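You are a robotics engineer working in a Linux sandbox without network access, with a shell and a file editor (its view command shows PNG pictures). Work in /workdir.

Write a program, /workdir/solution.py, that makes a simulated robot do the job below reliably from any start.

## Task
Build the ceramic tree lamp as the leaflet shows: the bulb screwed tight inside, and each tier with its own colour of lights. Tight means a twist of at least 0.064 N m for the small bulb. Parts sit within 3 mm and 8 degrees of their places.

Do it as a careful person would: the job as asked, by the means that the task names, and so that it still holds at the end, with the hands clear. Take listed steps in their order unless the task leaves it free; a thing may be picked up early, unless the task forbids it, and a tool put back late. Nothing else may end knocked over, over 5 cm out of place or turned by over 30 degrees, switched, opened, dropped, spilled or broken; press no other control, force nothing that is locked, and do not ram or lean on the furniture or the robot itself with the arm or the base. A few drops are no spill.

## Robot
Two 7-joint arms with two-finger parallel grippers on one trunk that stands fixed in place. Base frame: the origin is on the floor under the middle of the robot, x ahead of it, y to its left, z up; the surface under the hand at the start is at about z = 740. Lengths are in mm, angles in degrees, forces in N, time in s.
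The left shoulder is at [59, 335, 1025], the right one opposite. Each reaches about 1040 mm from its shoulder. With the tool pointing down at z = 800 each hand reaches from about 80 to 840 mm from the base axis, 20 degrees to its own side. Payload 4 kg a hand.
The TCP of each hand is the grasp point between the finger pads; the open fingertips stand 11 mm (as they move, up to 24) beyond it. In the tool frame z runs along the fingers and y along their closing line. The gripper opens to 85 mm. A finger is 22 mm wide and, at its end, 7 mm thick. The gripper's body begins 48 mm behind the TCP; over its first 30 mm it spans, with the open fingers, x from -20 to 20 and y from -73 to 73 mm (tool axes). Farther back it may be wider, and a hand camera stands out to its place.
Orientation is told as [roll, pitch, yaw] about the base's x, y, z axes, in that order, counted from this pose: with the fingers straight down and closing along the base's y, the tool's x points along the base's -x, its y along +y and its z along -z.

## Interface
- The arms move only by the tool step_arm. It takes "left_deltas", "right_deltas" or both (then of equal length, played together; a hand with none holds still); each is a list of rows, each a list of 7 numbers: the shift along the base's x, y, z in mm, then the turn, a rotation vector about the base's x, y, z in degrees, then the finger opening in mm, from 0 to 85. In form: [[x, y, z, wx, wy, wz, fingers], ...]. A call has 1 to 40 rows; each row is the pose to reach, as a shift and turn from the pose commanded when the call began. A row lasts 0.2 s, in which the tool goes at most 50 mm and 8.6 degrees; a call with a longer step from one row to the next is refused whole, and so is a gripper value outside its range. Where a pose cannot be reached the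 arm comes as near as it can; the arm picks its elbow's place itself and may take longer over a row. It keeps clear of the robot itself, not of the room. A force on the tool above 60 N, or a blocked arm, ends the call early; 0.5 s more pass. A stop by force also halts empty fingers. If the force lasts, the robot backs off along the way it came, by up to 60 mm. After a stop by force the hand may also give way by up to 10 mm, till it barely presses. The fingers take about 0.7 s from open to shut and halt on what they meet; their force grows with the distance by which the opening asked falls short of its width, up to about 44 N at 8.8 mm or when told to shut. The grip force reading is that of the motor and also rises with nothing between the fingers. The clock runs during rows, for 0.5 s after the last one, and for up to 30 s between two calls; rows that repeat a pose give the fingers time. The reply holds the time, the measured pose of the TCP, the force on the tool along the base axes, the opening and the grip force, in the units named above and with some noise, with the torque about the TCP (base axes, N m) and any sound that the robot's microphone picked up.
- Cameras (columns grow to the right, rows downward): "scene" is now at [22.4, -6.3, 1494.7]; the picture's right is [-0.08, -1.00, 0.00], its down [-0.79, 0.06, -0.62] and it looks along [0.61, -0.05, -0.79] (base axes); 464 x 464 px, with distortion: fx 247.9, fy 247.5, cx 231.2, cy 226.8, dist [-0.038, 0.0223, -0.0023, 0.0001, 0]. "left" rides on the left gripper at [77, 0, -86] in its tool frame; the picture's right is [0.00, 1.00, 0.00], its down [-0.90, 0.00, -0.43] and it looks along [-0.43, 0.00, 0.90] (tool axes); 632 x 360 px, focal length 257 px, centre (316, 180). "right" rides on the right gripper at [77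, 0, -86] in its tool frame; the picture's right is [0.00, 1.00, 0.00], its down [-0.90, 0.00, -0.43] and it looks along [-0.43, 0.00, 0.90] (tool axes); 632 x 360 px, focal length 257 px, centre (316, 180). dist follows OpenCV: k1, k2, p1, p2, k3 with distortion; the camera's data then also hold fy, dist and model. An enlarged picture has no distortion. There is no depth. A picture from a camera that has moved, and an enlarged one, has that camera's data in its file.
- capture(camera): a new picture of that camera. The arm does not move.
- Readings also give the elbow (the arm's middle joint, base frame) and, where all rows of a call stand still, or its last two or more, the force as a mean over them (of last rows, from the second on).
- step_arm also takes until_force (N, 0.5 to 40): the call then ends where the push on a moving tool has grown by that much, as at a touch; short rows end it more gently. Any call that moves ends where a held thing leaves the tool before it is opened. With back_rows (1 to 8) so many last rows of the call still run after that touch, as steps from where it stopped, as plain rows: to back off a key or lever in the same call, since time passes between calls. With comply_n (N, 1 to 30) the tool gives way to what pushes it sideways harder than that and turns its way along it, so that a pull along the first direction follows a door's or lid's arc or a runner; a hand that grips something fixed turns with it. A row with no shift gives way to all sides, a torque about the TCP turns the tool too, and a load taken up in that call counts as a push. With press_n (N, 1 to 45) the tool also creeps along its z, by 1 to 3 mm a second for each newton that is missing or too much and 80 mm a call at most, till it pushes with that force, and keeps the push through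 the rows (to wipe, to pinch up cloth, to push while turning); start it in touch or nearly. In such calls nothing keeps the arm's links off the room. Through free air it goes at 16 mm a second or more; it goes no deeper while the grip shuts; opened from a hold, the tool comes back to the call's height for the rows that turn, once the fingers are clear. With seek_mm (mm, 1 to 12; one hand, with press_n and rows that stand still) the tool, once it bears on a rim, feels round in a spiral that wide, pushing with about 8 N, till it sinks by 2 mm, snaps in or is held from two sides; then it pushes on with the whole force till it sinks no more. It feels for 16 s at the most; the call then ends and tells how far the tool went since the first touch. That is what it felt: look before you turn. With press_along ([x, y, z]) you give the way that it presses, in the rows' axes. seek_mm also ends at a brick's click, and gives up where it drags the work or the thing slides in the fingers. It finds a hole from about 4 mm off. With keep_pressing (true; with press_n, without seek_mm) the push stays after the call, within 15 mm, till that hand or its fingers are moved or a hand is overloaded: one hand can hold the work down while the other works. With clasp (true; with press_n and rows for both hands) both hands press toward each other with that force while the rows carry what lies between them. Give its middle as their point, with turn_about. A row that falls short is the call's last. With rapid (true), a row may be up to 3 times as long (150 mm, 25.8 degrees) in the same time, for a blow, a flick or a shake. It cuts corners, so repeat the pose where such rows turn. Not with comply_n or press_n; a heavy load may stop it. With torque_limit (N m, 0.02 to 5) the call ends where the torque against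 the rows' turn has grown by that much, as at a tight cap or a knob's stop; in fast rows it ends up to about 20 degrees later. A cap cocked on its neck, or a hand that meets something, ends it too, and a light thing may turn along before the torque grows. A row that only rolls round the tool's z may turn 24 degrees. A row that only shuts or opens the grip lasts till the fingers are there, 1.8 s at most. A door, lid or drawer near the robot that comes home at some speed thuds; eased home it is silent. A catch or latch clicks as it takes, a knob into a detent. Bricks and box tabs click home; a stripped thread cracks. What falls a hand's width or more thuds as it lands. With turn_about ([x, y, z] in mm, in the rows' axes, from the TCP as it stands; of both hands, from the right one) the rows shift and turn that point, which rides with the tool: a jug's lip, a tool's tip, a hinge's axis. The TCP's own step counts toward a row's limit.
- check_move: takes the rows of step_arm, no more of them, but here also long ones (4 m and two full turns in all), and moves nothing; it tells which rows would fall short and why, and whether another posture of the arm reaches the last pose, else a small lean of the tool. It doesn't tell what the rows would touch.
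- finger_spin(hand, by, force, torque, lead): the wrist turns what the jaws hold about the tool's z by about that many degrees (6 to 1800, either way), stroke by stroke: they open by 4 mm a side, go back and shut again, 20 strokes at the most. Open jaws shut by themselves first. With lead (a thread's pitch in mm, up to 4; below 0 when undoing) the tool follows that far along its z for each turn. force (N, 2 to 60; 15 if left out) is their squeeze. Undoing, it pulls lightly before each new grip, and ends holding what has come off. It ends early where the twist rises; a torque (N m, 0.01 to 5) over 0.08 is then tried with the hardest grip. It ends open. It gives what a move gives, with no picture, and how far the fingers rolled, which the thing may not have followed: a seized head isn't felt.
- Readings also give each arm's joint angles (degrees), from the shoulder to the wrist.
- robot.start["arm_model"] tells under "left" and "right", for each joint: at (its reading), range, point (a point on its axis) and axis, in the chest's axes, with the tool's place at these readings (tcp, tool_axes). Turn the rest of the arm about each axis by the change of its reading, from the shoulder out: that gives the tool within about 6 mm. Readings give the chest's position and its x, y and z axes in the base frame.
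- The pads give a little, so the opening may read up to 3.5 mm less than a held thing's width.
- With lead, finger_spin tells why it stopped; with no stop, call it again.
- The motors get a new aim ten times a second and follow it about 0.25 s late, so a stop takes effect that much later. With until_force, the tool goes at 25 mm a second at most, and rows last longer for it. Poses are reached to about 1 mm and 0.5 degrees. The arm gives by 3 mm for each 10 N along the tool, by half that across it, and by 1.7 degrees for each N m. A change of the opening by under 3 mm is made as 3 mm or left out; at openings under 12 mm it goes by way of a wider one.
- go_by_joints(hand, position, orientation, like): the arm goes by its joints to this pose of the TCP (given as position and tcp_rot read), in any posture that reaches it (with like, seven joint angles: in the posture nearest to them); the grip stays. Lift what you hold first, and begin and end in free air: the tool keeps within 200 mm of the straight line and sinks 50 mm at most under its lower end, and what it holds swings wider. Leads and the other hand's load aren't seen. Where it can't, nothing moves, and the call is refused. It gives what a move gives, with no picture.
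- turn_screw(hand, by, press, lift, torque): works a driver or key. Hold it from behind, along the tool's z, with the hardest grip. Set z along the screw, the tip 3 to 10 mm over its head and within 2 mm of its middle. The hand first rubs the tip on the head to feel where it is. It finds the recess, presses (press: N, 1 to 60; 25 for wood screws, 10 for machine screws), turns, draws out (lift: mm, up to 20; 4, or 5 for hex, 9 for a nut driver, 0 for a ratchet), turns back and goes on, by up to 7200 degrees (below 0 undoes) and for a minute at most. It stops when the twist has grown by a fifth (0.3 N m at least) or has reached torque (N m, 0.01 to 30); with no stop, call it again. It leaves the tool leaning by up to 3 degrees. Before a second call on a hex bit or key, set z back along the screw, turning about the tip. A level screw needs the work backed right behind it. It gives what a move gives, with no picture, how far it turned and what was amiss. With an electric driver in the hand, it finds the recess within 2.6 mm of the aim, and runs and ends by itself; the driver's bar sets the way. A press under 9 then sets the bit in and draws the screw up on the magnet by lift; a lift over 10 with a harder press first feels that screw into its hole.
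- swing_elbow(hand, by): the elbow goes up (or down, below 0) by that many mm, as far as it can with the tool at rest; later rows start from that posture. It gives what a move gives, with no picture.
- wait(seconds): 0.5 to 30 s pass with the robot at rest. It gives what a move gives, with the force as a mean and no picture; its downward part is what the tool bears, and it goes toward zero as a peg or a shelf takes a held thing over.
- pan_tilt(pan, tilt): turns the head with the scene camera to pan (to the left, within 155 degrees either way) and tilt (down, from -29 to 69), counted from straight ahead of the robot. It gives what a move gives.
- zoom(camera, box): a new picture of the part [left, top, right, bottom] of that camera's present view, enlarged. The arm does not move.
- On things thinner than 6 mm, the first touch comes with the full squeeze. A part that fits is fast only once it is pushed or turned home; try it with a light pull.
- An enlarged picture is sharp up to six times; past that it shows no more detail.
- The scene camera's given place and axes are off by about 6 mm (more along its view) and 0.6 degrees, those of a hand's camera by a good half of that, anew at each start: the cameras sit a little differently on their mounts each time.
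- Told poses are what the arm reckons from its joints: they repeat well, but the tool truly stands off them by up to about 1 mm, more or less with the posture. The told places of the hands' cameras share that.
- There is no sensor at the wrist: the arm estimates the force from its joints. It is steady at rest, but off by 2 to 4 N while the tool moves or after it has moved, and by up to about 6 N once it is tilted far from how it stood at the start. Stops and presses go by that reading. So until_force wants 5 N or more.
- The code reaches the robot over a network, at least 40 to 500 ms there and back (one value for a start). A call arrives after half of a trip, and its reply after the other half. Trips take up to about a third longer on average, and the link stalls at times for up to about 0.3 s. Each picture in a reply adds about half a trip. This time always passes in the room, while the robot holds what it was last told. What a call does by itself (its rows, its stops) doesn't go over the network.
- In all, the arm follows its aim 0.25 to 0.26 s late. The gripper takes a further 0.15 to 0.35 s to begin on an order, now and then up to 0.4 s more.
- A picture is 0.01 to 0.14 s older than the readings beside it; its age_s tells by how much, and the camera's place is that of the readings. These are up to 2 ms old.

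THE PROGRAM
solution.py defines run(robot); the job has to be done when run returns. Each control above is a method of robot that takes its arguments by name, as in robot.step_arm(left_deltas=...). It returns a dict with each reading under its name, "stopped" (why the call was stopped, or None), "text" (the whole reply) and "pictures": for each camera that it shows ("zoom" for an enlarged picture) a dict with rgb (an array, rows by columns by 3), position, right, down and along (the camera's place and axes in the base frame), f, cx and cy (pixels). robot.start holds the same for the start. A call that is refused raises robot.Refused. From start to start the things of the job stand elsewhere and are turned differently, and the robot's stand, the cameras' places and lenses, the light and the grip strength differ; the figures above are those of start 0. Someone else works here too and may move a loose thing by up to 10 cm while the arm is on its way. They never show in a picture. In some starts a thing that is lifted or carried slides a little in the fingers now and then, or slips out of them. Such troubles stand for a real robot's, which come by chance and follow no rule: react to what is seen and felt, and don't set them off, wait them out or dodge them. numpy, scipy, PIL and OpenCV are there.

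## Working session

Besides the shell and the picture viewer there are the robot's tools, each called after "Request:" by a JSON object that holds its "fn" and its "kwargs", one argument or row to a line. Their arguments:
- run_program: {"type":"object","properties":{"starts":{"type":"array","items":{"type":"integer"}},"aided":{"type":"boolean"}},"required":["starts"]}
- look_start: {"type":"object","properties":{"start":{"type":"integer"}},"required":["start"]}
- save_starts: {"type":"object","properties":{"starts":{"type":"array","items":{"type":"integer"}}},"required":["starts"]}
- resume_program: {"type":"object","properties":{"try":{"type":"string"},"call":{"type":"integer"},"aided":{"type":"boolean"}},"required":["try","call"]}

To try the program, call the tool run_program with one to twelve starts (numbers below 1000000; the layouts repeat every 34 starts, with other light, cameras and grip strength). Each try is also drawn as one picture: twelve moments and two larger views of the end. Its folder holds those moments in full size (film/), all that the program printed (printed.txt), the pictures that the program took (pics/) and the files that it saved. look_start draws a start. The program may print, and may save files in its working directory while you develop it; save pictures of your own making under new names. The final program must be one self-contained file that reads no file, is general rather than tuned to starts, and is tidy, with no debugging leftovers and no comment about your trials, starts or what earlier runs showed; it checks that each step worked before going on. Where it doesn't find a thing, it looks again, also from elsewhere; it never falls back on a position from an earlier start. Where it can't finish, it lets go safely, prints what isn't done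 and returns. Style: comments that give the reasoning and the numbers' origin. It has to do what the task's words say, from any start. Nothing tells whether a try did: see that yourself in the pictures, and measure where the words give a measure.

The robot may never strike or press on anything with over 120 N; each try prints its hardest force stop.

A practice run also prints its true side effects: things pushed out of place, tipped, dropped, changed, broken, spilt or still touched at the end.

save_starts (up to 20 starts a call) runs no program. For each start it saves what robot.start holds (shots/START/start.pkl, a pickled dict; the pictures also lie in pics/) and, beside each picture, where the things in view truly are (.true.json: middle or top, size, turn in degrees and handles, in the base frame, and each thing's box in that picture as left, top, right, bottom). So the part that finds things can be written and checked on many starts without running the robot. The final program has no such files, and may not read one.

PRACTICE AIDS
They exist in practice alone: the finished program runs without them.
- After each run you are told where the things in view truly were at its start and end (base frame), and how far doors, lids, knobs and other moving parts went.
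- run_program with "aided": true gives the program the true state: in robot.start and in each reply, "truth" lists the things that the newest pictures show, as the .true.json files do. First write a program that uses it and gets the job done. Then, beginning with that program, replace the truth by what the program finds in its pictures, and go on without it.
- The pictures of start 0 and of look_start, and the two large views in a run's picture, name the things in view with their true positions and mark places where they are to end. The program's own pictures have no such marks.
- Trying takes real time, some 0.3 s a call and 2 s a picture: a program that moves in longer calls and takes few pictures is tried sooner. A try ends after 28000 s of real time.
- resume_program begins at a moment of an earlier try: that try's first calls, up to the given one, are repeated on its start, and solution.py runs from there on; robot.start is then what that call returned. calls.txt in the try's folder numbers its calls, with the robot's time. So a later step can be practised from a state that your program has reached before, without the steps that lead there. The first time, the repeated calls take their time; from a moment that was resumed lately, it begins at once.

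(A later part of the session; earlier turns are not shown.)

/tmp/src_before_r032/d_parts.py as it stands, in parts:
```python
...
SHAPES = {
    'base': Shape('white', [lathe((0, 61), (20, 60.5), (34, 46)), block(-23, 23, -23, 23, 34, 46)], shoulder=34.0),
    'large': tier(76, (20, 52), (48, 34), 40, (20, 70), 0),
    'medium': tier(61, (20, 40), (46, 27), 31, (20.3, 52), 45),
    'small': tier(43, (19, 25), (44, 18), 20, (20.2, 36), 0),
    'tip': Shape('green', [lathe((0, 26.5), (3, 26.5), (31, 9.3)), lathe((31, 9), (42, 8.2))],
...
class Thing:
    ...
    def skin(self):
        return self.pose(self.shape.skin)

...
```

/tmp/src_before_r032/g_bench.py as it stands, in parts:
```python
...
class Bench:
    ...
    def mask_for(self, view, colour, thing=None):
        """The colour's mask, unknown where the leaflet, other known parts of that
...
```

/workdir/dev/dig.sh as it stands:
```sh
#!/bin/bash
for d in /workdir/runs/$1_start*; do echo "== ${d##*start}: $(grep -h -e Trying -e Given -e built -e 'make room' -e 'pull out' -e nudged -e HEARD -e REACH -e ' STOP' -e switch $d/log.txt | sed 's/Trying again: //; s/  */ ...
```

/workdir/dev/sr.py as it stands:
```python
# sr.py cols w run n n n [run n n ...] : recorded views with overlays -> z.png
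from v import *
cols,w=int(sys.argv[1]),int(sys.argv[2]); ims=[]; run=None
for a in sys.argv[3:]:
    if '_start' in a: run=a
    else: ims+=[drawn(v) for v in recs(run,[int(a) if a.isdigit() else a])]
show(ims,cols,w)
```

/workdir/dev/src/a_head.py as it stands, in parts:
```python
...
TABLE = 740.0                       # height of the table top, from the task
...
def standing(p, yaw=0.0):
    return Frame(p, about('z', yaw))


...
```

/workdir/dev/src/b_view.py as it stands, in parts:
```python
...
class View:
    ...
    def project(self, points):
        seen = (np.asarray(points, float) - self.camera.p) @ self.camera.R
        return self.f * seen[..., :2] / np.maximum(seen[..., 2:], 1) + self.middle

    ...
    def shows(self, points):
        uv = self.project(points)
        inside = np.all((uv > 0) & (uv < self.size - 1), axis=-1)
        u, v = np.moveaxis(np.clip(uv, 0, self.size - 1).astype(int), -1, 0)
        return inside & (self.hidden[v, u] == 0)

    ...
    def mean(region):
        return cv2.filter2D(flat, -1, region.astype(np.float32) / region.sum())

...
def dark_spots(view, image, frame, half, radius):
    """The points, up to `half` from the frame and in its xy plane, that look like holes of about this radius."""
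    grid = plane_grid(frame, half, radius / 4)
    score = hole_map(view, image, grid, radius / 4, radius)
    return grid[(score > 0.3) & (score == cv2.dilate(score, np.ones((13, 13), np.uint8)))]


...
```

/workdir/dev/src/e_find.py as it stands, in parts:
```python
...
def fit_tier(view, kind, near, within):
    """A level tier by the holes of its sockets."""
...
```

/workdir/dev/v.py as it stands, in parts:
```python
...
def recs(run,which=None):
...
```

Request:
{"fn": "run_program", "kwargs": {
  "starts": [422,423,424,425,426,427,428,429,430,431,432,433]
}}

```text
start 422: the program ran to its end; ended at 1071 s after 574 calls; force stops 0; side effects: none; picture: runs/038_start422/film.png
truly, at the start (base frame, mm): lamp base middle [667.0, -80.0, 763.0], turned -133.0 degrees; large tree tier middle [812.0, 34.0, 770.0], turned -132.0 degrees; red twist light middle [421.0, -3.0, 758.0], turned 26.0 degrees; red twist light middle [672.0, 216.0, 758.0], turned -176.0 degrees; red twist light middle [464.0, 37.0, 758.0], turned -62.0 degrees; red twist light middle [643.0, -222.0, 758.0], turned 60.0 degrees; medium tree tier middle [548.0, -180.0, 769.0], turned -129.0 degrees; yellow twist light middle [862.0, 141.0, 758.0], turned -65.0 degrees; yellow twist light middle [372.0, -128.0, 758.0], turned 39.0 degrees; yellow twist light middle [521.0, 88.0, 758.0], turned 26.0 degrees; yellow twist light middle [559.0, 127.0, 758.0], turned -91.0 degrees; small tree tier middle [403.0, -270.0, 768.0], turned 14.0 degrees; blue twist light middle [374.0, -66.0, 758.0], turned -119.0 degrees; blue twist light middle [595.0, -302.0, 758.0], turned 33.0 degrees; blue twist light middle [492.0, -71.0, 765.0], turned -135.0 degrees; tree tip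 middle [741.0, 187.0, 761.0], turned 144.0 degrees
truly, at the end (base frame, mm): lamp base middle [664.0, -77.0, 763.0], turned -140.0 degrees; large tree tier middle [664.0, -77.0, 804.0], turned -140.0 degrees; red twist light middle [619.0, -23.0, 801.0], turned 41.0 degrees; red twist light middle [718.0, -32.0, 801.0], turned -12.0 degrees; red twist light middle [611.0, -121.0, 801.0], turned -48.0 degrees; red twist light middle [709.0, -131.0, 801.0], turned 1.0 degrees; medium tree tier middle [664.0, -76.0, 851.0], turned -140.0 degrees; yellow twist light middle [716.0, -81.0, 849.0], turned -109.0 degrees; yellow twist light middle [659.0, -128.0, 849.0], turned -48.0 degrees; yellow twist light middle [613.0, -71.0, 849.0], turned -16.0 degrees; small tree tier middle [664.0, -76.0, 896.0], turned 40.0 degrees; blue twist light middle [692.0, -53.0, 895.0], turned -117.0 degrees; tree tip middle [664.0, -77.0, 933.0], turned 130.0 degrees; star middle [664.0, -77.0, 970.0], turned -140.0 degrees; small bulb middle [664.0, -77.0, 800.0], turned -72.0 degrees

start 423: the program ran to its end; ended at 1190 s after 593 calls; force stops 0; side effects: none; picture: runs/038_start423/film.png
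truly, at the start (base frame, mm): lamp base middle [707.0, -76.0, 763.0], turned 40.0 degrees; large tree tier middle [856.0, 44.0, 770.0], turned -139.0 degrees; red twist light middle [817.0, 160.0, 758.0], turned 141.0 degrees; red twist light middle [361.0, -92.0, 758.0], turned -54.0 degrees; red twist light middle [583.0, 151.0, 758.0], turned -93.0 degrees; red twist light middle [629.0, -143.0, 758.0], turned -24.0 degrees; medium tree tier middle [562.0, -241.0, 769.0], turned -39.0 degrees; yellow twist light middle [740.0, 288.0, 758.0], turned -169.0 degrees; yellow twist light middle [433.0, 9.0, 758.0], turned 124.0 degrees; yellow twist light middle [594.0, -43.0, 758.0], turned 50.0 degrees; yellow twist light middle [528.0, 80.0, 758.0], turned 65.0 degrees; small tree tier middle [425.0, -158.0, 768.0], turned -116.0 degrees; blue twist light middle [698.0, 245.0, 758.0], turned -177.0 degrees; blue twist light middle [484.0, 71.0, 758.0], turned 18.0 degrees; blue twist light middle [532.0, -140.0, 758.0], turned -41.0 degrees; tree tip middle [779.0, 203.0, 761.0], turned -133.0 degrees
truly, at the end (base frame, mm): lamp base middle [708.0, -75.0, 763.0], turned 30.0 degrees; large tree tier middle [707.0, -76.0, 804.0], turned -150.0 degrees; red twist light middle [768.0, -41.0, 801.0], turned 23.0 degrees; red twist light middle [647.0, -111.0, 801.0], turned -58.0 degrees; red twist light middle [673.0, -16.0, 801.0], turned -123.0 degrees; red twist light middle [742.0, -137.0, 801.0], turned -114.0 degrees; medium tree tier middle [707.0, -76.0, 851.0], turned -60.0 degrees; yellow twist light middle [757.0, -90.0, 849.0], turned 147.0 degrees; yellow twist light middle [693.0, -126.0, 849.0], turned 152.0 degrees; yellow twist light middle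 [720.0, -25.0, 849.0], turned 156.0 degrees; yellow twist light middle [657.0, -62.0, 849.0], turned 96.0 degrees; small tree tier middle [707.0, -75.0, 896.0], turned -150.0 degrees; blue twist light middle [738.0, -57.0, 895.0], turned -178.0 degrees; blue twist light middle [676.0, -93.0, 895.0], turned 3.0 degrees; blue twist light middle [689.0, -44.0, 895.0], turned 48.0 degrees; tree tip middle [706.0, -75.0, 933.0], turned -150.0 degrees

start 424: the program ran to its end; ended at 1095 s after 608 calls; force stops 0; side effects: none; picture: runs/038_start424/film.png
truly, at the start (base frame, mm): lamp base middle [658.0, -231.0, 763.0], turned 138.0 degrees; large tree tier middle [763.0, -69.0, 770.0], turned -134.0 degrees; red twist light middle [659.0, 124.0, 758.0], turned -172.0 degrees; red twist light middle [254.0, -278.0, 758.0], turned -104.0 degrees; red twist light middle [461.0, -234.0, 758.0], turned -54.0 degrees; red twist light middle [599.0, 90.0, 758.0], turned 28.0 degrees; medium tree tier middle [516.0, -337.0, 769.0], turned 95.0 degrees; yellow twist light middle [773.0, 69.0, 758.0], turned 147.0 degrees; yellow twist light middle [679.0, 151.0, 758.0], turned -173.0 degrees; yellow twist light middle [533.0, 16.0, 758.0], turned -166.0 degrees; yellow twist light middle [626.0, -97.0, 758.0], turned 117.0 degrees; small tree tier middle [345.0, -297.0, 768.0], turned -134.0 degrees; blue twist light middle [473.0, -25.0, 758.0], turned -112.0 degrees; blue twist light middle [419.0, -101.0, 758.0], turned -90.0 degrees; blue twist light middle [597.0, -126.0, 758.0], turned 111.0 degrees; blue twist light middle [556.0, -195.0, 758.0], turned -17.0 degrees
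truly, at the end (base frame, mm): lamp base middle [627.0, -260.0, 763.0], turned 102.0 degrees; large tree tier middle [626.0, -261.0, 804.0], turned -169.0 degrees; red twist light middle [695.0, -247.0, 801.0], turned -175.0 degrees; red twist light middle [613.0, -193.0, 801.0], turned -71.0 degrees; red twist light middle [640.0, -330.0, 801.0], turned 29.0 degrees; medium tree tier middle [626.0, -261.0, 851.0], turned 101.0 degrees; yellow twist light middle [669.0, -290.0, 849.0], turned 57.0 degrees; yellow twist light middle [597.0, -304.0, 849.0], turned 158.0 degrees; yellow twist light middle [583.0, -233.0, 849.0], turned -151.0 degrees; yellow twist light middle [655.0, -219.0, 849.0], turned 146.0 degrees; small tree tier middle [626.0, -262.0, 896.0], turned -169.0 degrees; blue twist light middle [619.0, -227.0, 895.0], turned -51.0 degrees; blue twist light middle [591.0, -269.0, 895.0], turned -29.0 degrees; blue twist light middle [661.0, -255.0, 895.0], turned 112.0 degrees; blue twist light middle [633.0, -298.0, 895.0], turned 134.0 degrees; tree tip middle [626.0, -262.0, 933.0], turned -169.0 degrees

start 425: the program ran to its end; ended at 1079 s after 578 calls; force stops 0; side effects: none; picture: runs/038_start425/film.png
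truly, at the start (base frame, mm): lamp base middle [647.0, -63.0, 763.0], turned -137.0 degrees; large tree tier middle [829.0, 12.0, 770.0], turned -135.0 degrees; red twist light middle [475.0, 38.0, 758.0], turned 104.0 degrees; red twist light middle [689.0, 206.0, 758.0], turned 32.0 degrees; red twist light middle [529.0, 111.0, 758.0], turned -137.0 degrees; red twist light middle [583.0, 20.0, 765.0], turned -135.0 degrees; medium tree tier middle [566.0, -244.0, 769.0], turned 75.0 degrees; yellow twist light middle [748.0, -138.0, 758.0], turned -45.0 degrees; yellow twist light middle [762.0, -79.0, 758.0], turned -116.0 degrees; yellow twist light middle [510.0, -358.0, 758.0], turned 80.0 degrees; yellow twist light middle [492.0, -155.0, 758.0], turned -154.0 degrees; small tree tier middle [375.0, -204.0, 768.0], turned -126.0 degrees; blue twist light middle [374.0, -51.0, 758.0], turned 19.0 degrees; blue twist light middle [364.0, -95.0, 758.0], turned 57.0 degrees; blue twist light middle [695.0, 249.0, 758.0], turned 169.0 degrees; blue twist light middle [594.0, 147.0, 758.0], turned -132.0 degrees
truly, at the end (base frame, mm): lamp base middle [647.0, -63.0, 763.0], turned -138.0 degrees; large tree tier middle [646.0, -63.0, 804.0], turned -138.0 degrees; red twist light middle [693.0, -115.0, 801.0], turned 91.0 degrees; red twist light middle [600.0, -11.0, 801.0], turned 17.0 degrees; red twist light middle [594.0, -109.0, 801.0], turned -92.0 degrees; red twist light middle [699.0, -17.0, 801.0], turned -61.0 degrees; medium tree tier middle [646.0, -62.0, 851.0], turned 42.0 degrees; yellow twist light middle [698.0, -65.0, 849.0], turned -43.0 degrees; yellow twist light middle [649.0, -10.0, 849.0], turned 92.0 degrees; yellow twist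 light middle [643.0, -114.0, 849.0], turned -93.0 degrees; small tree tier middle [647.0, -63.0, 896.0], turned -138.0 degrees; blue twist light middle [670.0, -89.0, 895.0], turned -58.0 degrees; blue twist light middle [673.0, -39.0, 895.0], turned -176.0 degrees; blue twist light middle [620.0, -87.0, 895.0], turned -57.0 degrees; tree tip middle [646.0, -63.0, 933.0], turned -138.0 degrees; star middle [646.0, -63.0, 970.0], turned -138.0 degrees

start 426: the program ran to its end; ended at 1145 s after 546 calls; force stops 0; side effects: none; picture: runs/038_start426/film.png
truly, at the start (base frame, mm): lamp base middle [623.0, -217.0, 763.0], turned 134.0 degrees; large tree tier middle [794.0, -77.0, 770.0], turned -124.0 degrees; red twist light middle [645.0, 71.0, 758.0], turned 167.0 degrees; red twist light middle [551.0, -148.0, 758.0], turned -41.0 degrees; red twist light middle [334.0, -202.0, 758.0], turned 152.0 degrees; red twist light middle [739.0, 103.0, 758.0], turned 6.0 degrees; medium tree tier middle [503.0, -384.0, 769.0], turned 27.0 degrees; yellow twist light middle [697.0, -281.0, 758.0], turned 45.0 degrees; yellow twist light middle [374.0, -281.0, 758.0], turned -155.0 degrees; yellow twist light middle [462.0, -263.0, 758.0], turned 77.0 degrees; yellow twist light middle [693.0, 156.0, 758.0], turned -17.0 degrees; small tree tier middle [321.0, -330.0, 768.0], turned -133.0 degrees; blue twist light middle [552.0, 35.0, 758.0], turned 167.0 degrees; blue twist light middle [536.0, -266.0, 758.0], turned -159.0 degrees; blue twist light middle [446.0, -66.0, 758.0], turned -14.0 degrees; blue twist light middle [492.0, -5.0, 758.0], turned -5.0 degrees
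truly, at the end (base frame, mm): lamp base middle [621.0, -217.0, 763.0], turned 128.0 degrees; large tree tier middle [621.0, -217.0, 804.0], turned -142.0 degrees; red twist light middle [677.0, -174.0, 801.0], turned -177.0 degrees; red twist light middle [579.0, -162.0, 801.0], turned -43.0 degrees; red twist light middle [566.0, -259.0, 801.0], turned 167.0 degrees; red twist light middle [664.0, -273.0, 801.0], turned 97.0 degrees; medium tree tier middle [622.0, -216.0, 851.0], turned 38.0 degrees; yellow twist light middle [615.0, -268.0, 849.0], turned 17.0 degrees; yellow twist light middle [628.0, -165.0, 849.0], turned -93.0 degrees; yellow twist light middle [673.0, -223.0, 849.0], turned 62.0 degrees; yellow twist light middle [571.0, -210.0, 849.0], turned -32.0 degrees; small tree tier middle [622.0, -217.0, 896.0], turned -143.0 degrees; blue twist light middle [594.0, -238.0, 895.0], turned 76.0 degrees; blue twist light middle [601.0, -188.0, 895.0], turned 109.0 degrees; blue twist light middle [651.0, -195.0, 895.0], turned 60.0 degrees; blue twist light middle [644.0, -245.0, 895.0], turned -53.0 degrees

start 427: the program ran to its end; ended at 1015 s after 571 calls; force stops 0; side effects: none; picture: runs/038_start427/film.png
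truly, at the start (base frame, mm): lamp base middle [671.0, -239.0, 763.0], turned 136.0 degrees; large tree tier middle [805.0, -45.0, 770.0], turned -135.0 degrees; red twist light middle [553.0, -208.0, 758.0], turned -92.0 degrees; red twist light middle [616.0, 115.0, 758.0], turned -104.0 degrees; red twist light middle [515.0, -197.0, 758.0], turned -157.0 degrees; red twist light middle [607.0, -147.0, 758.0], turned -62.0 degrees; medium tree tier middle [559.0, -343.0, 769.0], turned -55.0 degrees; yellow twist light middle [568.0, 67.0, 758.0], turned 54.0 degrees; yellow twist light middle [740.0, -137.0, 758.0], turned -57.0 degrees; yellow twist light middle [416.0, -79.0, 758.0], turned 101.0 degrees; yellow twist light middle [660.0, 127.0, 758.0], turned -46.0 degrees; small tree tier middle [415.0, -296.0, 768.0], turned -130.0 degrees; blue twist light middle [700.0, 149.0, 758.0], turned -45.0 degrees; blue twist light middle [557.0, -149.0, 758.0], turned -134.0 degrees; blue twist light middle [322.0, -255.0, 758.0], turned 109.0 degrees; blue twist light middle [457.0, -52.0, 758.0], turned -82.0 degrees
truly, at the end (base frame, mm): lamp base middle [670.0, -239.0, 763.0], turned 134.0 degrees; large tree tier middle [669.0, -239.0, 804.0], turned -136.0 degrees; red twist light middle [720.0, -190.0, 801.0], turned -92.0 degrees; red twist light middle [718.0, -289.0, 801.0], turned -149.0 degrees; red twist light middle [619.0, -287.0, 801.0], turned -140.0 degrees; red twist light middle [621.0, -188.0, 801.0], turned -94.0 degrees; medium tree tier middle [669.0, -238.0, 851.0], turned -46.0 degrees; yellow twist light middle [617.0, -238.0, 849.0], turned 55.0 degrees; yellow twist light middle [670.0, -187.0, 849.0], turned 4.0 degrees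; yellow twist light middle [721.0, -239.0, 849.0], turned 71.0 degrees; yellow twist light middle [668.0, -290.0, 849.0], turned -1.0 degrees; small tree tier middle [669.0, -238.0, 896.0], turned -136.0 degrees; blue twist light middle [694.0, -213.0, 895.0], turned -30.0 degrees; blue twist light middle [694.0, -263.0, 895.0], turned -165.0 degrees; blue twist light middle [644.0, -212.0, 895.0], turned -97.0 degrees; tree tip middle [668.0, -237.0, 933.0], turned -136.0 degrees

start 428: the program ran to its end; ended at 927 s after 537 calls; force stops 0; side effects: none; picture: runs/038_start428/film.png
truly, at the start (base frame, mm): lamp base middle [683.0, -131.0, 763.0], turned -45.0 degrees; large tree tier middle [811.0, 25.0, 770.0], turned 66.0 degrees; red twist light middle [567.0, -164.0, 758.0], turned -121.0 degrees; red twist light middle [370.0, -180.0, 758.0], turned 164.0 degrees; red twist light middle [691.0, 207.0, 758.0], turned 150.0 degrees; medium tree tier middle [474.0, -278.0, 769.0], turned -2.0 degrees; yellow twist light middle [562.0, -115.0, 758.0], turned -35.0 degrees; yellow twist light middle [705.0, 96.0, 758.0], turned -69.0 degrees; yellow twist light middle [576.0, -71.0, 758.0], turned 48.0 degrees; yellow twist light middle [528.0, -138.0, 758.0], turned 86.0 degrees; small tree tier middle [287.0, -229.0, 768.0], turned 88.0 degrees; blue twist light middle [457.0, -46.0, 765.0], turned -135.0 degrees; blue twist light middle [493.0, 60.0, 758.0], turned -156.0 degrees; blue twist light middle [534.0, 84.0, 758.0], turned -120.0 degrees; tree tip middle [728.0, 160.0, 761.0], turned -129.0 degrees; star middle [403.0, -130.0, 774.0], turned -135.0 degrees
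truly, at the end (base frame, mm): lamp base middle [683.0, -128.0, 763.0], turned -51.0 degrees; large tree tier middle [682.0, -128.0, 804.0], turned -51.0 degrees; red twist light middle [628.0, -172.0, 801.0], turned -121.0 degrees; red twist light middle [638.0, -73.0, 801.0], turned 106.0 degrees; red twist light middle [737.0, -84.0, 801.0], turned 152.0 degrees; medium tree tier middle [683.0, -128.0, 851.0], turned 39.0 degrees; yellow twist light middle [631.0, -123.0, 849.0], turned -62.0 degrees; yellow twist light middle [735.0, -133.0, 849.0], turned -102.0 degrees; yellow twist light middle [689.0, -76.0, 849.0], turned 106.0 degrees; yellow twist light middle [677.0, -179.0, 849.0], turned 146.0 degrees; small tree tier middle [682.0, -128.0, 896.0], turned -141.0 degrees; blue twist light middle [710.0, -106.0, 895.0], turned -117.0 degrees; blue twist light middle [660.0, -101.0, 895.0], turned -5.0 degrees; blue twist light middle [654.0, -151.0, 895.0], turned -29.0 degrees; tree tip middle [683.0, -129.0, 933.0], turned -141.0 degrees; star middle [683.0, -129.0, 970.0], turned -51.0 degrees

start 429: the program ran to its end; ended at 1096 s after 536 calls; force stops 0; side effects: none; picture: runs/038_start429/film.png
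truly, at the start (base frame, mm): lamp base middle [655.0, -213.0, 763.0], turned -133.0 degrees; large tree tier middle [826.0, -120.0, 770.0], turned -125.0 degrees; red twist light middle [767.0, 79.0, 758.0], turned 94.0 degrees; red twist light middle [424.0, -316.0, 758.0], turned 4.0 degrees; red twist light middle [627.0, 57.0, 758.0], turned 15.0 degrees; red twist light middle [388.0, -367.0, 758.0], turned -99.0 degrees; medium tree tier middle [541.0, -414.0, 769.0], turned 27.0 degrees; yellow twist light middle [409.0, -177.0, 758.0], turned 48.0 degrees; yellow twist light middle [457.0, -105.0, 758.0], turned 131.0 degrees; yellow twist light middle [387.0, -198.0, 758.0], turned 139.0 degrees; yellow twist light middle [733.0, -333.0, 758.0], turned 54.0 degrees; small tree tier middle [307.0, -302.0, 768.0], turned 173.0 degrees; blue twist light middle [531.0, -37.0, 758.0], turned -54.0 degrees; blue twist light middle [390.0, -418.0, 758.0], turned 147.0 degrees; blue twist light middle [509.0, -277.0, 758.0], turned -55.0 degrees; blue twist light middle [773.0, -239.0, 758.0], turned -93.0 degrees
truly, at the end (base frame, mm): lamp base middle [656.0, -213.0, 763.0], turned -133.0 degrees; large tree tier middle [655.0, -213.0, 804.0], turned -133.0 degrees; red twist light middle [608.0, -265.0, 801.0], turned 140.0 degrees; red twist light middle [604.0, -166.0, 801.0], turned -9.0 degrees; red twist light middle [707.0, -260.0, 801.0], turned -14.0 degrees; medium tree tier middle [655.0, -213.0, 851.0], turned 48.0 degrees; yellow twist light middle [652.0, -161.0, 849.0], turned 5.0 degrees; yellow twist light middle [707.0, -210.0, 849.0], turned 104.0 degrees; yellow twist light middle [658.0, -265.0, 849.0], turned 64.0 degrees; yellow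 twist light middle [603.0, -216.0, 849.0], turned 39.0 degrees; small tree tier middle [655.0, -213.0, 896.0], turned 138.0 degrees; blue twist light middle [679.0, -186.0, 895.0], turned -8.0 degrees; blue twist light middle [682.0, -237.0, 895.0], turned -98.0 degrees; blue twist light middle [628.0, -189.0, 895.0], turned 130.0 degrees; tree tip middle [655.0, -214.0, 933.0], turned 48.0 degrees; star middle [655.0, -214.0, 970.0], turned -133.0 degrees

start 430: the program ran to its end; ended at 1099 s after 525 calls; force stops 0; side effects: none; picture: runs/038_start430/film.png
truly, at the start (base frame, mm): lamp base middle [470.0, 255.0, 763.0], turned -90.0 degrees; large tree tier middle [504.0, 455.0, 770.0], turned 38.0 degrees; red twist light middle [403.0, 149.0, 758.0], turned -10.0 degrees; red twist light middle [349.0, 190.0, 765.0], turned -90.0 degrees; red twist light middle [541.0, 143.0, 758.0], turned 68.0 degrees; red twist light middle [249.0, 14.0, 758.0], turned -166.0 degrees; medium tree tier middle [497.0, -4.0, 769.0], turned -14.0 degrees; yellow twist light middle [306.0, 319.0, 765.0], turned -90.0 degrees; yellow twist light middle [608.0, 252.0, 758.0], turned -62.0 degrees; yellow twist light middle [258.0, 65.0, 758.0], turned 105.0 degrees; yellow twist light middle [267.0, 344.0, 758.0], turned 146.0 degrees; small tree tier middle [341.0, -29.0, 768.0], turned -47.0 degrees; blue twist light middle [585.0, 135.0, 758.0], turned 35.0 degrees; blue twist light middle [555.0, 296.0, 758.0], turned -56.0 degrees; blue twist light middle [267.0, 304.0, 758.0], turned -16.0 degrees; blue twist light middle [472.0, 166.0, 758.0], turned -61.0 degrees
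truly, at the end (base frame, mm): lamp base middle [473.0, 256.0, 763.0], turned -93.0 degrees; large tree tier middle [473.0, 256.0, 804.0], turned -3.0 degrees; red twist light middle [543.0, 252.0, 801.0], turned 19.0 degrees; red twist light middle [404.0, 259.0, 801.0], turned 65.0 degrees; medium tree tier middle [474.0, 255.0, 851.0], turned -3.0 degrees; yellow twist light middle [435.0, 221.0, 849.0], turned -63.0 degrees; small tree tier middle [474.0, 256.0, 896.0], turned -2.0 degrees; blue twist light middle [438.0, 257.0, 895.0], turned 79.0 degrees; blue twist light middle [475.0, 292.0, 895.0], turned -10.0 degrees; blue twist light middle [472.0, 220.0, 895.0], turned -61.0 degrees; tree tip middle [474.0, 256.0, 933.0], turned 88.0 degrees; star middle [474.0, 257.0, 970.0], turned -93.0 degrees

start 431: the program ran to its end; ended at 755 s after 469 calls; force stops 0; side effects: none; picture: runs/038_start431/film.png
truly, at the start (base frame, mm): lamp base middle [614.0, -175.0, 763.0], turned -138.0 degrees; large tree tier middle [766.0, -93.0, 770.0], turned -136.0 degrees; red twist light middle [372.0, -126.0, 758.0], turned -138.0 degrees; red twist light middle [595.0, -371.0, 758.0], turned -28.0 degrees; red twist light middle [515.0, 14.0, 758.0], turned -152.0 degrees; red twist light middle [460.0, -33.0, 758.0], turned 21.0 degrees; medium tree tier middle [504.0, -293.0, 769.0], turned -127.0 degrees; yellow twist light middle [691.0, 51.0, 758.0], turned -87.0 degrees; yellow twist light middle [382.0, -283.0, 758.0], turned -56.0 degrees; yellow twist light middle [699.0, -249.0, 758.0], turned 72.0 degrees; yellow twist light middle [793.0, 31.0, 758.0], turned -41.0 degrees; small tree tier middle [406.0, -381.0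, 768.0], turned 47.0 degrees; blue twist light middle [595.0, 94.0, 758.0], turned 7.0 degrees; blue twist light middle [651.0, -340.0, 758.0], turned -179.0 degrees; blue twist light middle [410.0, -82.0, 758.0], turned -49.0 degrees; tree tip middle [740.0, 77.0, 761.0], turned -133.0 degrees
truly, at the end (base frame, mm): lamp base middle [613.0, -173.0, 763.0], turned -143.0 degrees; large tree tier middle [613.0, -173.0, 804.0], turned -143.0 degrees; red twist light middle [655.0, -228.0, 801.0], turned -49.0 degrees; red twist light middle [669.0, -131.0, 801.0], turned -14.0 degrees; red twist light middle [571.0, -116.0, 801.0], turned 179.0 degrees; red twist light middle [557.0, -214.0, 801.0], turned 18.0 degrees; medium tree tier middle [613.0, -172.0, 851.0], turned -143.0 degrees; yellow twist light middle [606.0, -223.0, 849.0], turned -42.0 degrees; yellow twist light middle [664.0, -179.0, 849.0], turned -87.0 degrees; yellow twist light middle [562.0, -165.0, 849.0], turned 71.0 degrees; yellow twist light middle [620.0, -120.0, 849.0], turned 167.0 degrees; small tree tier middle [401.0, -380.0, 768.0], turned 43.0 degrees; blue twist light middle [595.0, 94.0, 758.0], turned 7.0 degrees; blue twist light middle [266.0, -287.0, 758.0], turned -63.0 degrees; blue twist light middle [651.0, -340.0, 758.0], turned -179.0 degrees; blue twist light middle [410.0, -82.0, 758.0], turned -49.0 degrees

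start 432: the program ran to its end; ended at 1085 s after 617 calls; force stops 0; side effects: none; picture: runs/038_start432/film.png
truly, at the start (base frame, mm): lamp base middle [654.0, -152.0, 763.0], turned -135.0 degrees; large tree tier middle [812.0, -26.0, 770.0], turned -125.0 degrees; red twist light middle [395.0, -105.0, 758.0], turned -12.0 degrees; red twist light middle [543.0, -181.0, 758.0], turned -77.0 degrees; red twist light middle [581.0, 69.0, 758.0], turned 49.0 degrees; red twist light middle [722.0, 194.0, 758.0], turned 95.0 degrees; medium tree tier middle [563.0, -318.0, 769.0], turned -113.0 degrees; yellow twist light middle [583.0, 10.0, 765.0], turned -135.0 degrees; yellow twist light middle [777.0, -198.0, 758.0], turned 5.0 degrees; yellow twist light middle [426.0, -338.0, 758.0], turned 30.0 degrees; yellow twist light middle [644.0, 10.0, 765.0], turned -135.0 degrees; small tree tier middle [363.0, -233.0, 768.0], turned -17.0 degrees; blue twist light middle [694.0, 160.0, 758.0], turned -35.0 degrees; blue twist light middle [633.0, 140.0, 758.0], turned -115.0 degrees; blue twist light middle [492.0, -26.0, 758.0], turned 144.0 degrees; blue twist light middle [446.0, -71.0, 758.0], turned -133.0 degrees
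truly, at the end (base frame, mm): lamp base middle [653.0, -152.0, 763.0], turned -140.0 degrees; large tree tier middle [653.0, -152.0, 804.0], turned -140.0 degrees; red twist light middle [608.0, -99.0, 801.0], turned -44.0 degrees; red twist light middle [706.0, -107.0, 801.0], turned -77.0 degrees; red twist light middle [698.0, -205.0, 801.0], turned 45.0 degrees; red twist light middle [599.0, -198.0, 801.0], turned 7.0 degrees; medium tree tier middle [652.0, -152.0, 851.0], turned -49.0 degrees; yellow twist light middle [648.0, -204.0, 849.0], turned -73.0 degrees; yellow twist light middle [656.0, -100.0, 849.0], turned -83.0 degrees; small tree tier middle [653.0, -152.0, 896.0], turned -50.0 degrees; blue twist light middle [630.0, -125.0, 895.0], turned -79.0 degrees; blue twist light middle [676.0, -180.0, 895.0], turned -27.0 degrees; blue twist light middle [680.0, -129.0, 895.0], turned 161.0 degrees; blue twist light middle [625.0, -175.0, 895.0], turned -44.0 degrees; tree tip middle [652.0, -153.0, 933.0], turned -50.0 degrees; star middle [652.0, -152.0, 970.0], turned -140.0 degrees

start 433: the program ran to its end; ended at 903 s after 494 calls; force stops 0; side effects: none; picture: runs/038_start433/film.png
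truly, at the start (base frame, mm): lamp base middle [619.0, -117.0, 763.0], turned -37.0 degrees; large tree tier middle [757.0, 0.0, 770.0], turned -127.0 degrees; red twist light middle [336.0, -99.0, 758.0], turned 99.0 degrees; red twist light middle [415.0, -18.0, 758.0], turned -77.0 degrees; red twist light middle [678.0, 128.0, 758.0], turned 42.0 degrees; red twist light middle [648.0, 153.0, 758.0], turned 118.0 degrees; medium tree tier middle [504.0, -228.0, 769.0], turned -132.0 degrees; yellow twist light middle [496.0, 66.0, 758.0], turned 20.0 degrees; yellow twist light middle [346.0, -279.0, 758.0], turned -136.0 degrees; yellow twist light middle [516.0, -394.0, 758.0], turned -59.0 degrees; yellow twist light middle [631.0, 185.0, 758.0], turned 179.0 degrees; small tree tier middle [317.0, -198.0, 768.0], turned 147.0 degrees; blue twist light middle [575.0, 132.0, 758.0], turned -133.0 degrees; blue twist light middle [457.0, 18.0, 758.0], turned -63.0 degrees; blue twist light middle [578.0, 15.0, 765.0], turned -135.0 degrees; blue twist light middle [582.0, -325.0, 758.0], turned -105.0 degrees
truly, at the end (base frame, mm): lamp base middle [619.0, -118.0, 763.0], turned -40.0 degrees; large tree tier middle [619.0, -119.0, 804.0], turned -130.0 degrees; red twist light middle [566.0, -74.0, 801.0], turned 87.0 degrees; red twist light middle [673.0, -164.0, 801.0], turned -89.0 degrees; red twist light middle [574.0, -172.0, 801.0], turned 42.0 degrees; red twist light middle [664.0, -65.0, 801.0], turned 103.0 degrees; medium tree tier middle [620.0, -119.0, 851.0], turned -130.0 degrees; yellow twist light middle [671.0, -114.0, 849.0], turned 23.0 degrees; yellow twist light middle [615.0, -67.0, 849.0], turned -58.0 degrees; yellow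 twist light middle [568.0, -123.0, 849.0], turned -56.0 degrees; yellow twist light middle [624.0, -170.0, 849.0], turned -75.0 degrees; small tree tier middle [620.0, -118.0, 896.0], turned 140.0 degrees; blue twist light middle [597.0, -145.0, 895.0], turned -28.0 degrees; blue twist light middle [593.0, -95.0, 895.0], turned -63.0 degrees; blue twist light middle [643.0, -91.0, 895.0], turned -119.0 degrees; blue twist light middle [648.0, -142.0, 895.0], turned -152.0 degrees
```

```bash
cd /workdir; dev/dig.sh 038; sed -n '/step small/,$p' runs/038_start431/log.txt | cut -c1-170 | head -70
```

```text
== 422:  384 switch 129.69|The lamp is built.|
== 423:  350 switch -60.88|The lamp is built.|
== 424: something has been moved near the bulb.| 423 switch 11.39|something has been moved near the yellow light.| 741 nudged [-1.2 -0.2 0.0] -0.29|The lamp is built.|
== 425: the grip on the bulb has to be chosen anew.| 422 switch 131.57|The lamp is built.|
== 426:  395 switch 37.69|something has been moved near the red light.|The lamp is built.|
== 427:  416 switch 43.90|The lamp is built.|
== 428:  283 switch -140.92|The lamp is built.|
== 429:  376 switch 136.87|something has been moved near the large tier.|The lamp is built.|
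== 430:  394 switch 176.93|The lamp is built.|
== 431:  352 switch 126.66| 686 STOP step_arm stopped in row 4 (right hand): the held thing left |the small tier has slipped out.|no hand can bring the small tier to its place.|Given up: no hand can bring the small tier to its place. Not on the la|
== 432:  78 make room blue light [522.6 -112.0 747.0] 88.48|the bulb is not where it was.| 467 switch 130.48| 687 STOP step_arm stopped in row 5 (right hand): the held thing left |the medium tier has slipped out.|The lamp is built.|
== 433:  292 switch -129.98|the grip on the star has to be chosen anew.|The lamp is built.|
  670 == step small after call 349
  670 take small tier right 0.12 [317.0 0.0 -0.0] [404.9 -380.5 810.5] 20 16.00
  678   #81 wide
  678   #82 close (0.81 True) [0.7 -0.1 0.0] -0.03
  684   #83 gripped 3 [0.1 -0.2 -0.0] [0.0 -0.0 0.0] 20.00
  685 put small tier [612.9 -173.1 868.0] [306.6 0.3 0.1]
  686    STOP step_arm stopped in row 4 (right hand): the held thing left the tool; the commanded pose is now the measured one
Trying again: the small tier has slipped out.
  688 TROUBLE ([404.9 -381.3 944.1] 0.00)
  695   #84 space [405.6 -381.5 873.5] None
  703   #85 space [405.6 -381.5 873.5] None
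  703   detour ([387.8 -457.6 1001.4 77.0 22.0 -0.0] [482.2 -425.7 969.8 291.6 -1.0 -0.0] [379.2 -295.9 980.8 287.0 36.0 -0.0])
  712   #86 space [405.6 -381.5 873.5] ([414.4 -368.0 754.1] 68.47)
  712   detour ([379.2 -295.9 1004.8 287.0 36.0 -0.0] [293.5 -423.5 835.5 231.0 33.4 -0.0] [156.1 -680.0 926.4 300.4 -26.8 -0.0] [165.5 -626.1 1010.0 290.1 -20.0 -0.0])
  721   #87 over 7
  721 == step small after call 387
Trying again: no hand can bring the small tier to its place.
  721 TROUBLE None
  721   #88 over 7
  721 == step small after call 397
Trying again: no hand can bring the small tier to its place.
  721 TROUBLE None
  721   #89 over 7
  721 == step small after call 407
Trying again: no hand can bring the small tier to its place.
  721 TROUBLE None
  721   #90 over 7
  721 == step small after call 417
Trying again: no hand can bring the small tier to its place.
  721 TROUBLE None
  721   #91 over 7
  721 == step small after call 427
Trying again: no hand can bring the small tier to its place.
  721 TROUBLE None
  721   #92 over 7
  721 == step small after call 437
Trying again: no hand can bring the small tier to its place.
  721 TROUBLE None
  721   #93 over 7
  721 == step small after call 447
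Trying again: no hand can bring the small tier to its place.
  721 TROUBLE None
  721   #94 over 7
  721 == step small after call 457
Trying again: no hand can bring the small tier to its place.
  721 TROUBLE None
  721   #95 over 7
  721 == step small after call 467
Given up: no hand can bring the small tier to its place.  Not on the lamp: small tier, blue light, blue light, blue light, blue light, tip, star.
  721 END real 770.58 cpu 118.89
  721   #96 end
```

```bash
cd /workdir; sed -n '1,/step red/p' runs/038_start424/log.txt | cut -c1-150 | head -60
```

```text
   22 == step base after call 8
   23   #0 over 19
calibration right [ 2.2  1.6 -1.1 -0.   0.5 -0.  -4.2 -0.8  1.   0.1] [517.6 -86.  759. ] 82 0.06330834895709564
   63   #1 over 19
   63 ready (red yellow blue) (bulb) 19
   63 == step base after call 42
   75   #2 base [658.4 -230.9 740.0] -132.16
   75 == step bulb after call 45
   75 stopover; direct None
   75 take bulb right 11.67 [176.6 -32.0 -0.0] [864.9 -6.7 765.6] 59.00 16.00
  109   #3 wide
Trying again: something has been moved near the bulb.
  109 TROUBLE ([841.2 -4.9 803.9] 75.30)
  122 straighten right [-33.2 23.1 52.3 96.3 -12.5 89.2 19.2] [-68.4 18.0 2.2 95.1 -0.5 87.0 1.3]
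  122   #4 over 18
  122 == step bulb after call 62
  133   #5 base [626.5 -260.1 740.0] -130.61
  133 == step bulb after call 65
  133 stopover; direct None
  133 take bulb right 10.85 [356.6 32.0 -0.0] [864.9 -6.7 765.6] 59.00 16.00
  168   #6 wide
  168   #7 close (0.83 True) [-1.6 -0.3 0.0] -1.86
  176   #8 gripped 0.66 [-0.1 -0.8 0.0] [0.0 0.0 0.0] 58.80
  178 put bulb [755.5 -227.5 750.9] [45.0 31.8 -0.0]
  185   #9 hover 0.72 [0.0 0.0 1.5] [0.0 0.0 0.0] 58.80
  191   feel [0.0 0.0 0.0] 0.00 stopped in row 17 (right hand) 1.15 [0.4 -1.8 1.9] 58.80
  194 take bulb right 7.52 [315.0 24.0 -0.0] [724.9 -196.9 769.6] 21.60 16.00
  202   #10 wide
  202   #11 close (0.86 True) [-6.6 -7.3 0.0] -0.76
  209   #12 gripped 0.58 [0.0 0.1 0.0] [0.0 0.0 0.0] 21.30
  211 put bulb [626.5 -260.1 777.0] [120.0 -66.2 -0.0]
  220   #13 hover 0.54 [-0.0 0.3 0.6] [0.0 0.0 0.0] 21.30
  220   #14 mouth [0.1 -0.2 0.0]
  226   feel [0.0 0.0 0.0] 0.00 stopped in row 17 (right hand) 0.09 [-1.1 -0.3 2.6] 21.30
  234   #15 socket None
  234 == step large after call 106
  264   spin [627.4 -260.1 827.6] -171.90 360.00 None
  296   spin [626.7 -260.7 824.1] -171.90 360.00 None
  317   spin [626.8 -260.5 823.9] -151.60 100.00 None
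  322   spin [626.8 -260.6 823.9] -163.80 12.00 None
  327   spin [626.9 -260.7 823.9] -175.60 12.00 None
  339   spin [626.0 -260.9 824.1] -132.60 12.00 None
  344   spin [625.9 -260.9 824.1] -144.90 12.00 None
  350   spin [625.9 -260.8 824.0] -156.60 12.00 None
  355   spin [626.1 -260.5 824.0] -168.60 12.00 None
  367   spin [626.3 -260.7 824.1] -125.40 12.00 None
  372   spin [626.4 -260.4 824.1] -137.80 12.00 None
  378   spin [626.6 -260.2 824.1] -149.70 12.00 None
  390   spin [627.0 -259.9 824.5] -155.30 1.00 the twist at the wrist rose to the torque asked for
  401   spin [627.3 -259.6 824.5] -157.20 1.00 the twist at the wrist rose to the torque asked for
  411 == step large after call 128
  414   #16 base [626.9 -260.1 740.0] -168.61
  423 switch 11.39
  423 == step large after call 137
  423 take large tier right 2.09 [46.5 16.0 -0.0] [759.9 -71.8 812.2] 40 16.00
  429   #17 wide
  429   #18 close (0.91 True) [0.2 -0.5 0.0] -0.04
  436   #19 gripped 4 [-0.3 -0.1 0.0] [-0.0 0.1 -0.0] 39.90
  437 put large tier [626.9 -260.1 774.0] [11.5 16.1 0.1]
  441   #20 hover 4 [-0.1 -0.0 -0.1] [-0.0 -0.0 0.0] 39.90
```

```bash
cd /workdir/dev; python3 sr.py 2 632 038_start431 84 85 86 87; sed -n '/def survey/,/def [a-r]/p;/def is_gone/,/def [a-h,j-z]/p;/def discover/,/def [a-c,e-z]/p;/def strangers/,/def [a-r]/p' src/g_bench.py | awk '!s[$0]++' | head -90
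```

```text
    def is_gone(self, view, thing):
        """Whether the picture plainly shows that the thing is not where it was."""
        outline = np.zeros_like(view.hidden)
        view.paint(outline, thing.pieces, 1)
        if not outline.any() or view.shows(thing.skin).mean() < 0.6:
            return False
        seen = self.mask_for(view, thing.shape.colour, thing)[outline > 0]
        return np.mean(seen == 0) > 0.7

    def strangers(self, view, colour, kinds):
        """The parts that explain those patches of a colour which no known part does, the best fits first."""
        mask, found = self.mask_for(view, colour), []
        for blob in blobs(np.uint8(mask == 1), 20):
            middle = view.at_height(blob.mean(0), TABLE + 20)
            area = len(blob) / view.scale(middle) ** 2
            x, y, _ = self.tray.pose.inverse()(middle)
            if {'green': 700, 'white': 350}.get(colour, 70) < area < 25000 and abs(x) < 450 and -200 < y < 380:
                fitting = [kind for kind in kinds if SHAPES[kind].colour == colour
                           and 0.3 < area / (SHAPES[kind].radius * SHAPES[kind].height) < 7]
                alone = np.where(mask == UNKNOWN, mask, 0)
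                alone[blob[:, 1], blob[:, 0]] = 1
                thing, overlap = identify(view, alone, blob.mean(0), fitting, self.tray.pose)
                if overlap > 0.55 and view.shows(thing.skin).mean() > 0.7:
                    found.append((overlap, thing))
        return [thing for _, thing in sorted(found, key=lambda fit: -fit[0])]
    def discover(self, view):
        """Adds the missing parts that a picture shows."""
        for colour in COLOURS:
            for thing in self.strangers(view, colour, [kind for kind in STOCK if self.missing(kind)]):
                inside = (thing.kind in TIERS and self.tree         # no tier can stand level within the base's rim
                          and norm(thing.pose.p - self.tree[0].pose.p) < 45 + thing.shape.radius)
                if self.missing(thing.kind) and not inside:
                    if thing.shape.holes is not None or thing.kind in ('base', 'bulb'):
                        thing.pose = fit_exactly(view, thing, 15) or thing.pose
                    self.loose.append(thing)
        if not any(map(self.missing, TIERS)):
            self.hazard = np.zeros((0, 3))
    def survey(self, view):
        """Lists the loose parts anew.  Those that don't show stay as they were, unless their place is plainly
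        empty.  So do those that have fallen, which from this one side may look as if they stood."""
        known = self.loose
        self.loose = [thing for thing in known if thing.aslant or thing.pose.p[2] > TRAY_TOP + 14
                      or thing.lying and not self.is_gone(view, thing)]
        self.discover(view)
        for thing in known:
            found = any(other.kind == thing.kind and norm(other.middle - thing.middle) < 20 for other in self.loose)
            if self.missing(thing.kind) and not found and not self.is_gone(view, thing):
                self.loose.append(thing)
        rec('over', None, view, self, self.loose + self.tree, len(self.loose))  #D
    def missing(self, kind):
```

View /workdir/dev/z.png

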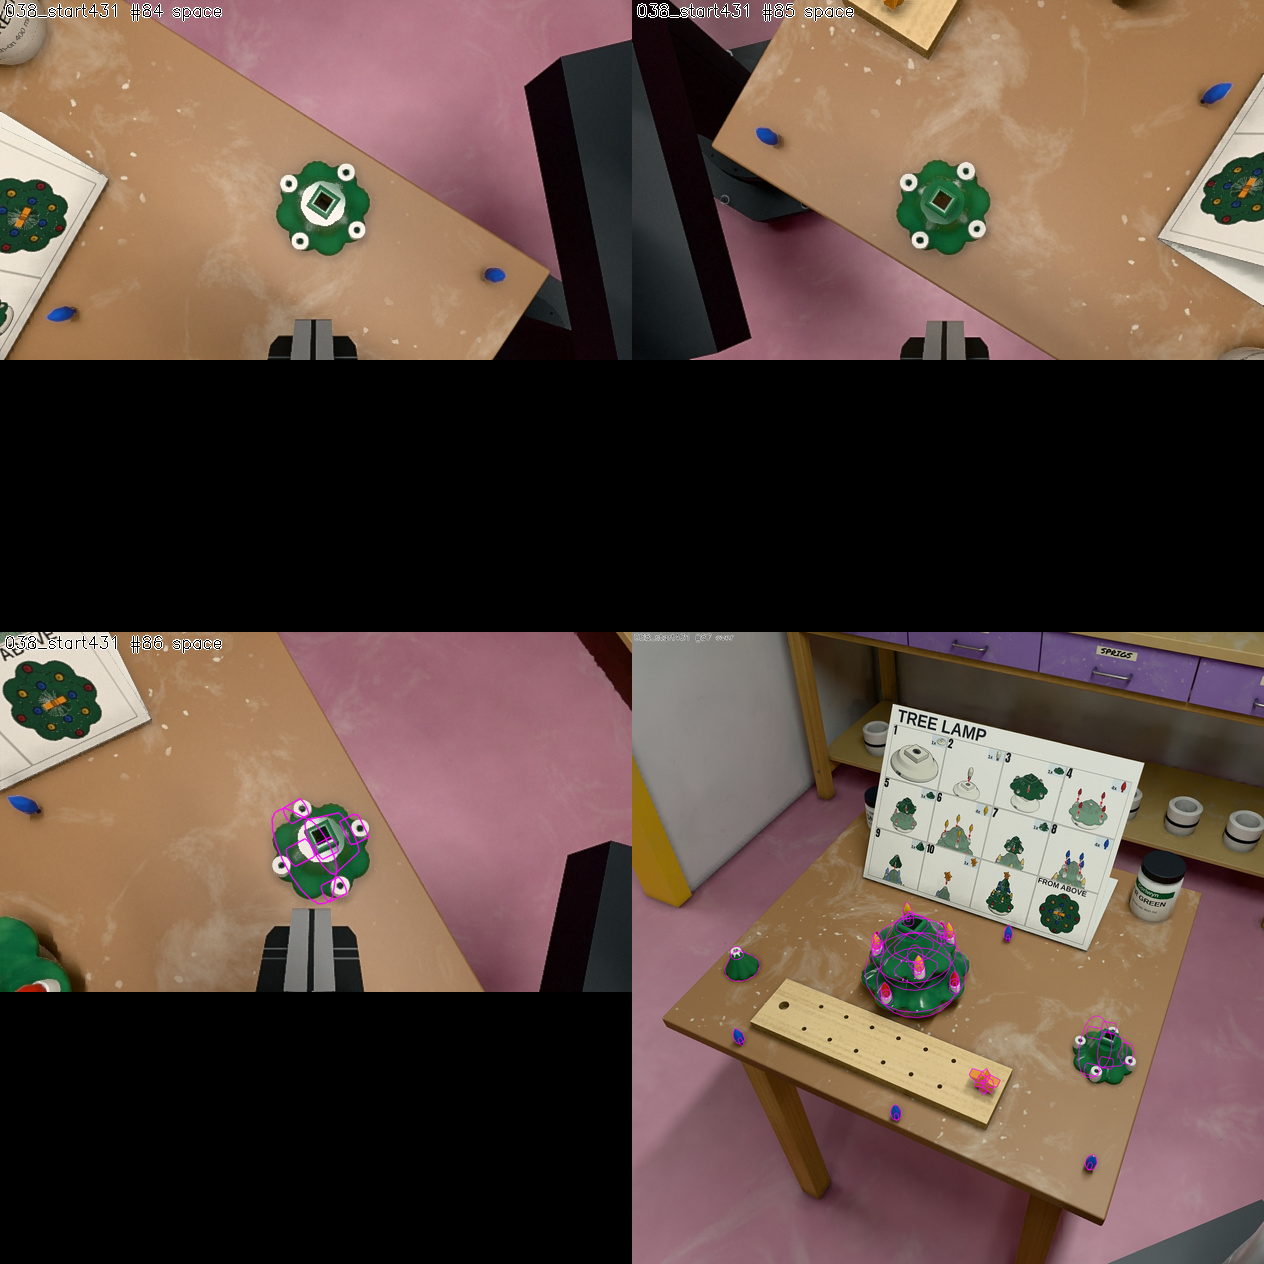

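```bash
cd /workdir/dev; sed -n '/def mask_for/,/def is_gone/p' src/g_bench.py | head -30; sed -n '/    def mask/,/    def [a-ln-z]/p' src/b_view.py | head -32; grep -l "fit_tier_in_space" t*.py; cat > t88.py <<'E'
from v import *
views=list(recs('038_start431',[84,85,86])); B=views[0].B
near=np.array([405.6,-381.5,873.5]); true=standing((401,-380,740),43)
ims=[]
for v in views:
    g,w=(B.mask_for(v,c) for c in ('green','shaded white'))
    p=fit_tier(v,'small',standing((*near[:2],TABLE)),100); print(p and (p.p,p.yaw)); true=p or true
    sk=true(SHAPES['small'].skin[::5]); u,vv=v.project(sk[v.shows(sk)]).astype(int).T; print('bare',np.mean(g[vv,u]==0),np.mean((g[vv,u]==0)&(w[vv,u]==0)))
    print([ (dark_spots(v, np.float32(255 * (w != 1)), standing((*near[:2], z)), 220, 7.5).__len__()) for z in (near[2],TABLE+20)])
E
python3 t88.py
```

```text
    def mask_for(self, view, colour, thing=None):
        """The colour's mask, unknown where the leaflet, other known parts of that
        colour, or parts in front of the thing may be what the picture shows."""
        mask = view.mask(colour)
        if colour == 'green':           # glints and the white sockets belong to the green parts
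            closed = cv2.morphologyEx(np.uint8(mask == 1), cv2.MORPH_CLOSE, np.ones((5, 5), np.uint8))
            mask[(filled(closed) > 0) & (mask == 0)] = 1
        view.paint(mask, [self.leaflet], UNKNOWN, wider=0.01 * view.f)
        for other in (*self.loose, *self.tree):
            if other is thing or (other.middle - view.camera.p) @ view.camera.R[:, 2] < 40:
                continue
            alike = other.shape.colour == colour or (colour == 'white' and other.shape.colour == 'green')
            if alike or (thing and norm(other.middle - view.camera.p) < norm(thing.middle - view.camera.p)):
                cover = np.zeros_like(mask)
                view.paint(cover, other.pieces, 1, wider=3 * alike * view.scale(other.middle))
                mask[(cover > 0) & (alike | (mask == 0))] = UNKNOWN
        return mask

    def is_gone(self, view, thing):
    def mask(self, colour):
        """Where the picture has this colour.  The bounds are ratios, which shade hardly changes,
        and lie midway between the parts' colours and those of the table and the tray."""
        r, g, b = self.channels
        bright = np.percentile(r[::4, ::4], 85)
        found = {'red': lambda: (r > 2.1 * g) & (r > 2.3 * b) & (r > 0.2 * bright),
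                 'blue': lambda: (b > 1.4 * g) & (b > 1.5 * r) & (b > 0.12 * bright),
                 'yellow': lambda: (g > 0.5 * r) & (g < r) & (((r + g) / 2 - 2 * b > 0.28 * bright)
                                                              | (g < 0.74 * r) & (b < 0.39 * r) & (r > 0.8 * bright)),
                 'green': lambda: (g > 1.2 * r) & (g > 1.15 * b) & (g > 0.07 * bright),
                 'white': lambda: (b > 0.78 * r) & (abs(g - r) < 0.16 * g) & (g > 0.6 * bright),
                 'shaded white': lambda: (b > 0.75 * r) & (b > 0.72 * g) & (g > 0.9 * r) & (g > 0.42 * bright)}[colour]()
        return np.where(self.hidden, UNKNOWN, found).astype(np.uint8)


def plane_grid(frame, half, step):
    """Points on a square in the frame's xy plane: rows along y, columns along x."""
    line = np.arange(-round(half / step), round(half / step) + 1) * step
    x, y = np.meshgrid(line, line)
    return frame(np.stack([x, y, 0 * x], -1))


def hole_map(view, image, grid, step, radius):
    """How much each point of the grid looks like a dark hole with a pale rim all round, 0 to 1."""
    flat = view.sample(image, grid)
    reach = math.ceil(1.9 * radius / step)
    y, x = np.mgrid[-reach:reach + 1, -reach:reach + 1] * step
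    rim = (np.hypot(x, y) > 1.3 * radius) & (np.hypot(x, y) < 1.9 * radius)

    def mean(region):
        return cv2.filter2D(flat, -1, region.astype(np.float32) / region.sum())

t68.py
(array([ 401.4 , -380.01,  740.  ]), 42.78829579059804)
bare 0.28337236533957844 0.0936768149882904
[5, 8]
(array([ 400.36, -379.53,  740.  ]), 42.76468980190231)
bare 0.30210772833723654 0.08899297423887588
[5, 5]
(array([ 401.5 , -379.89,  740.  ]), 42.572760447958885)
bare 0.2786885245901639 0.09836065573770492
[5, 7]
```

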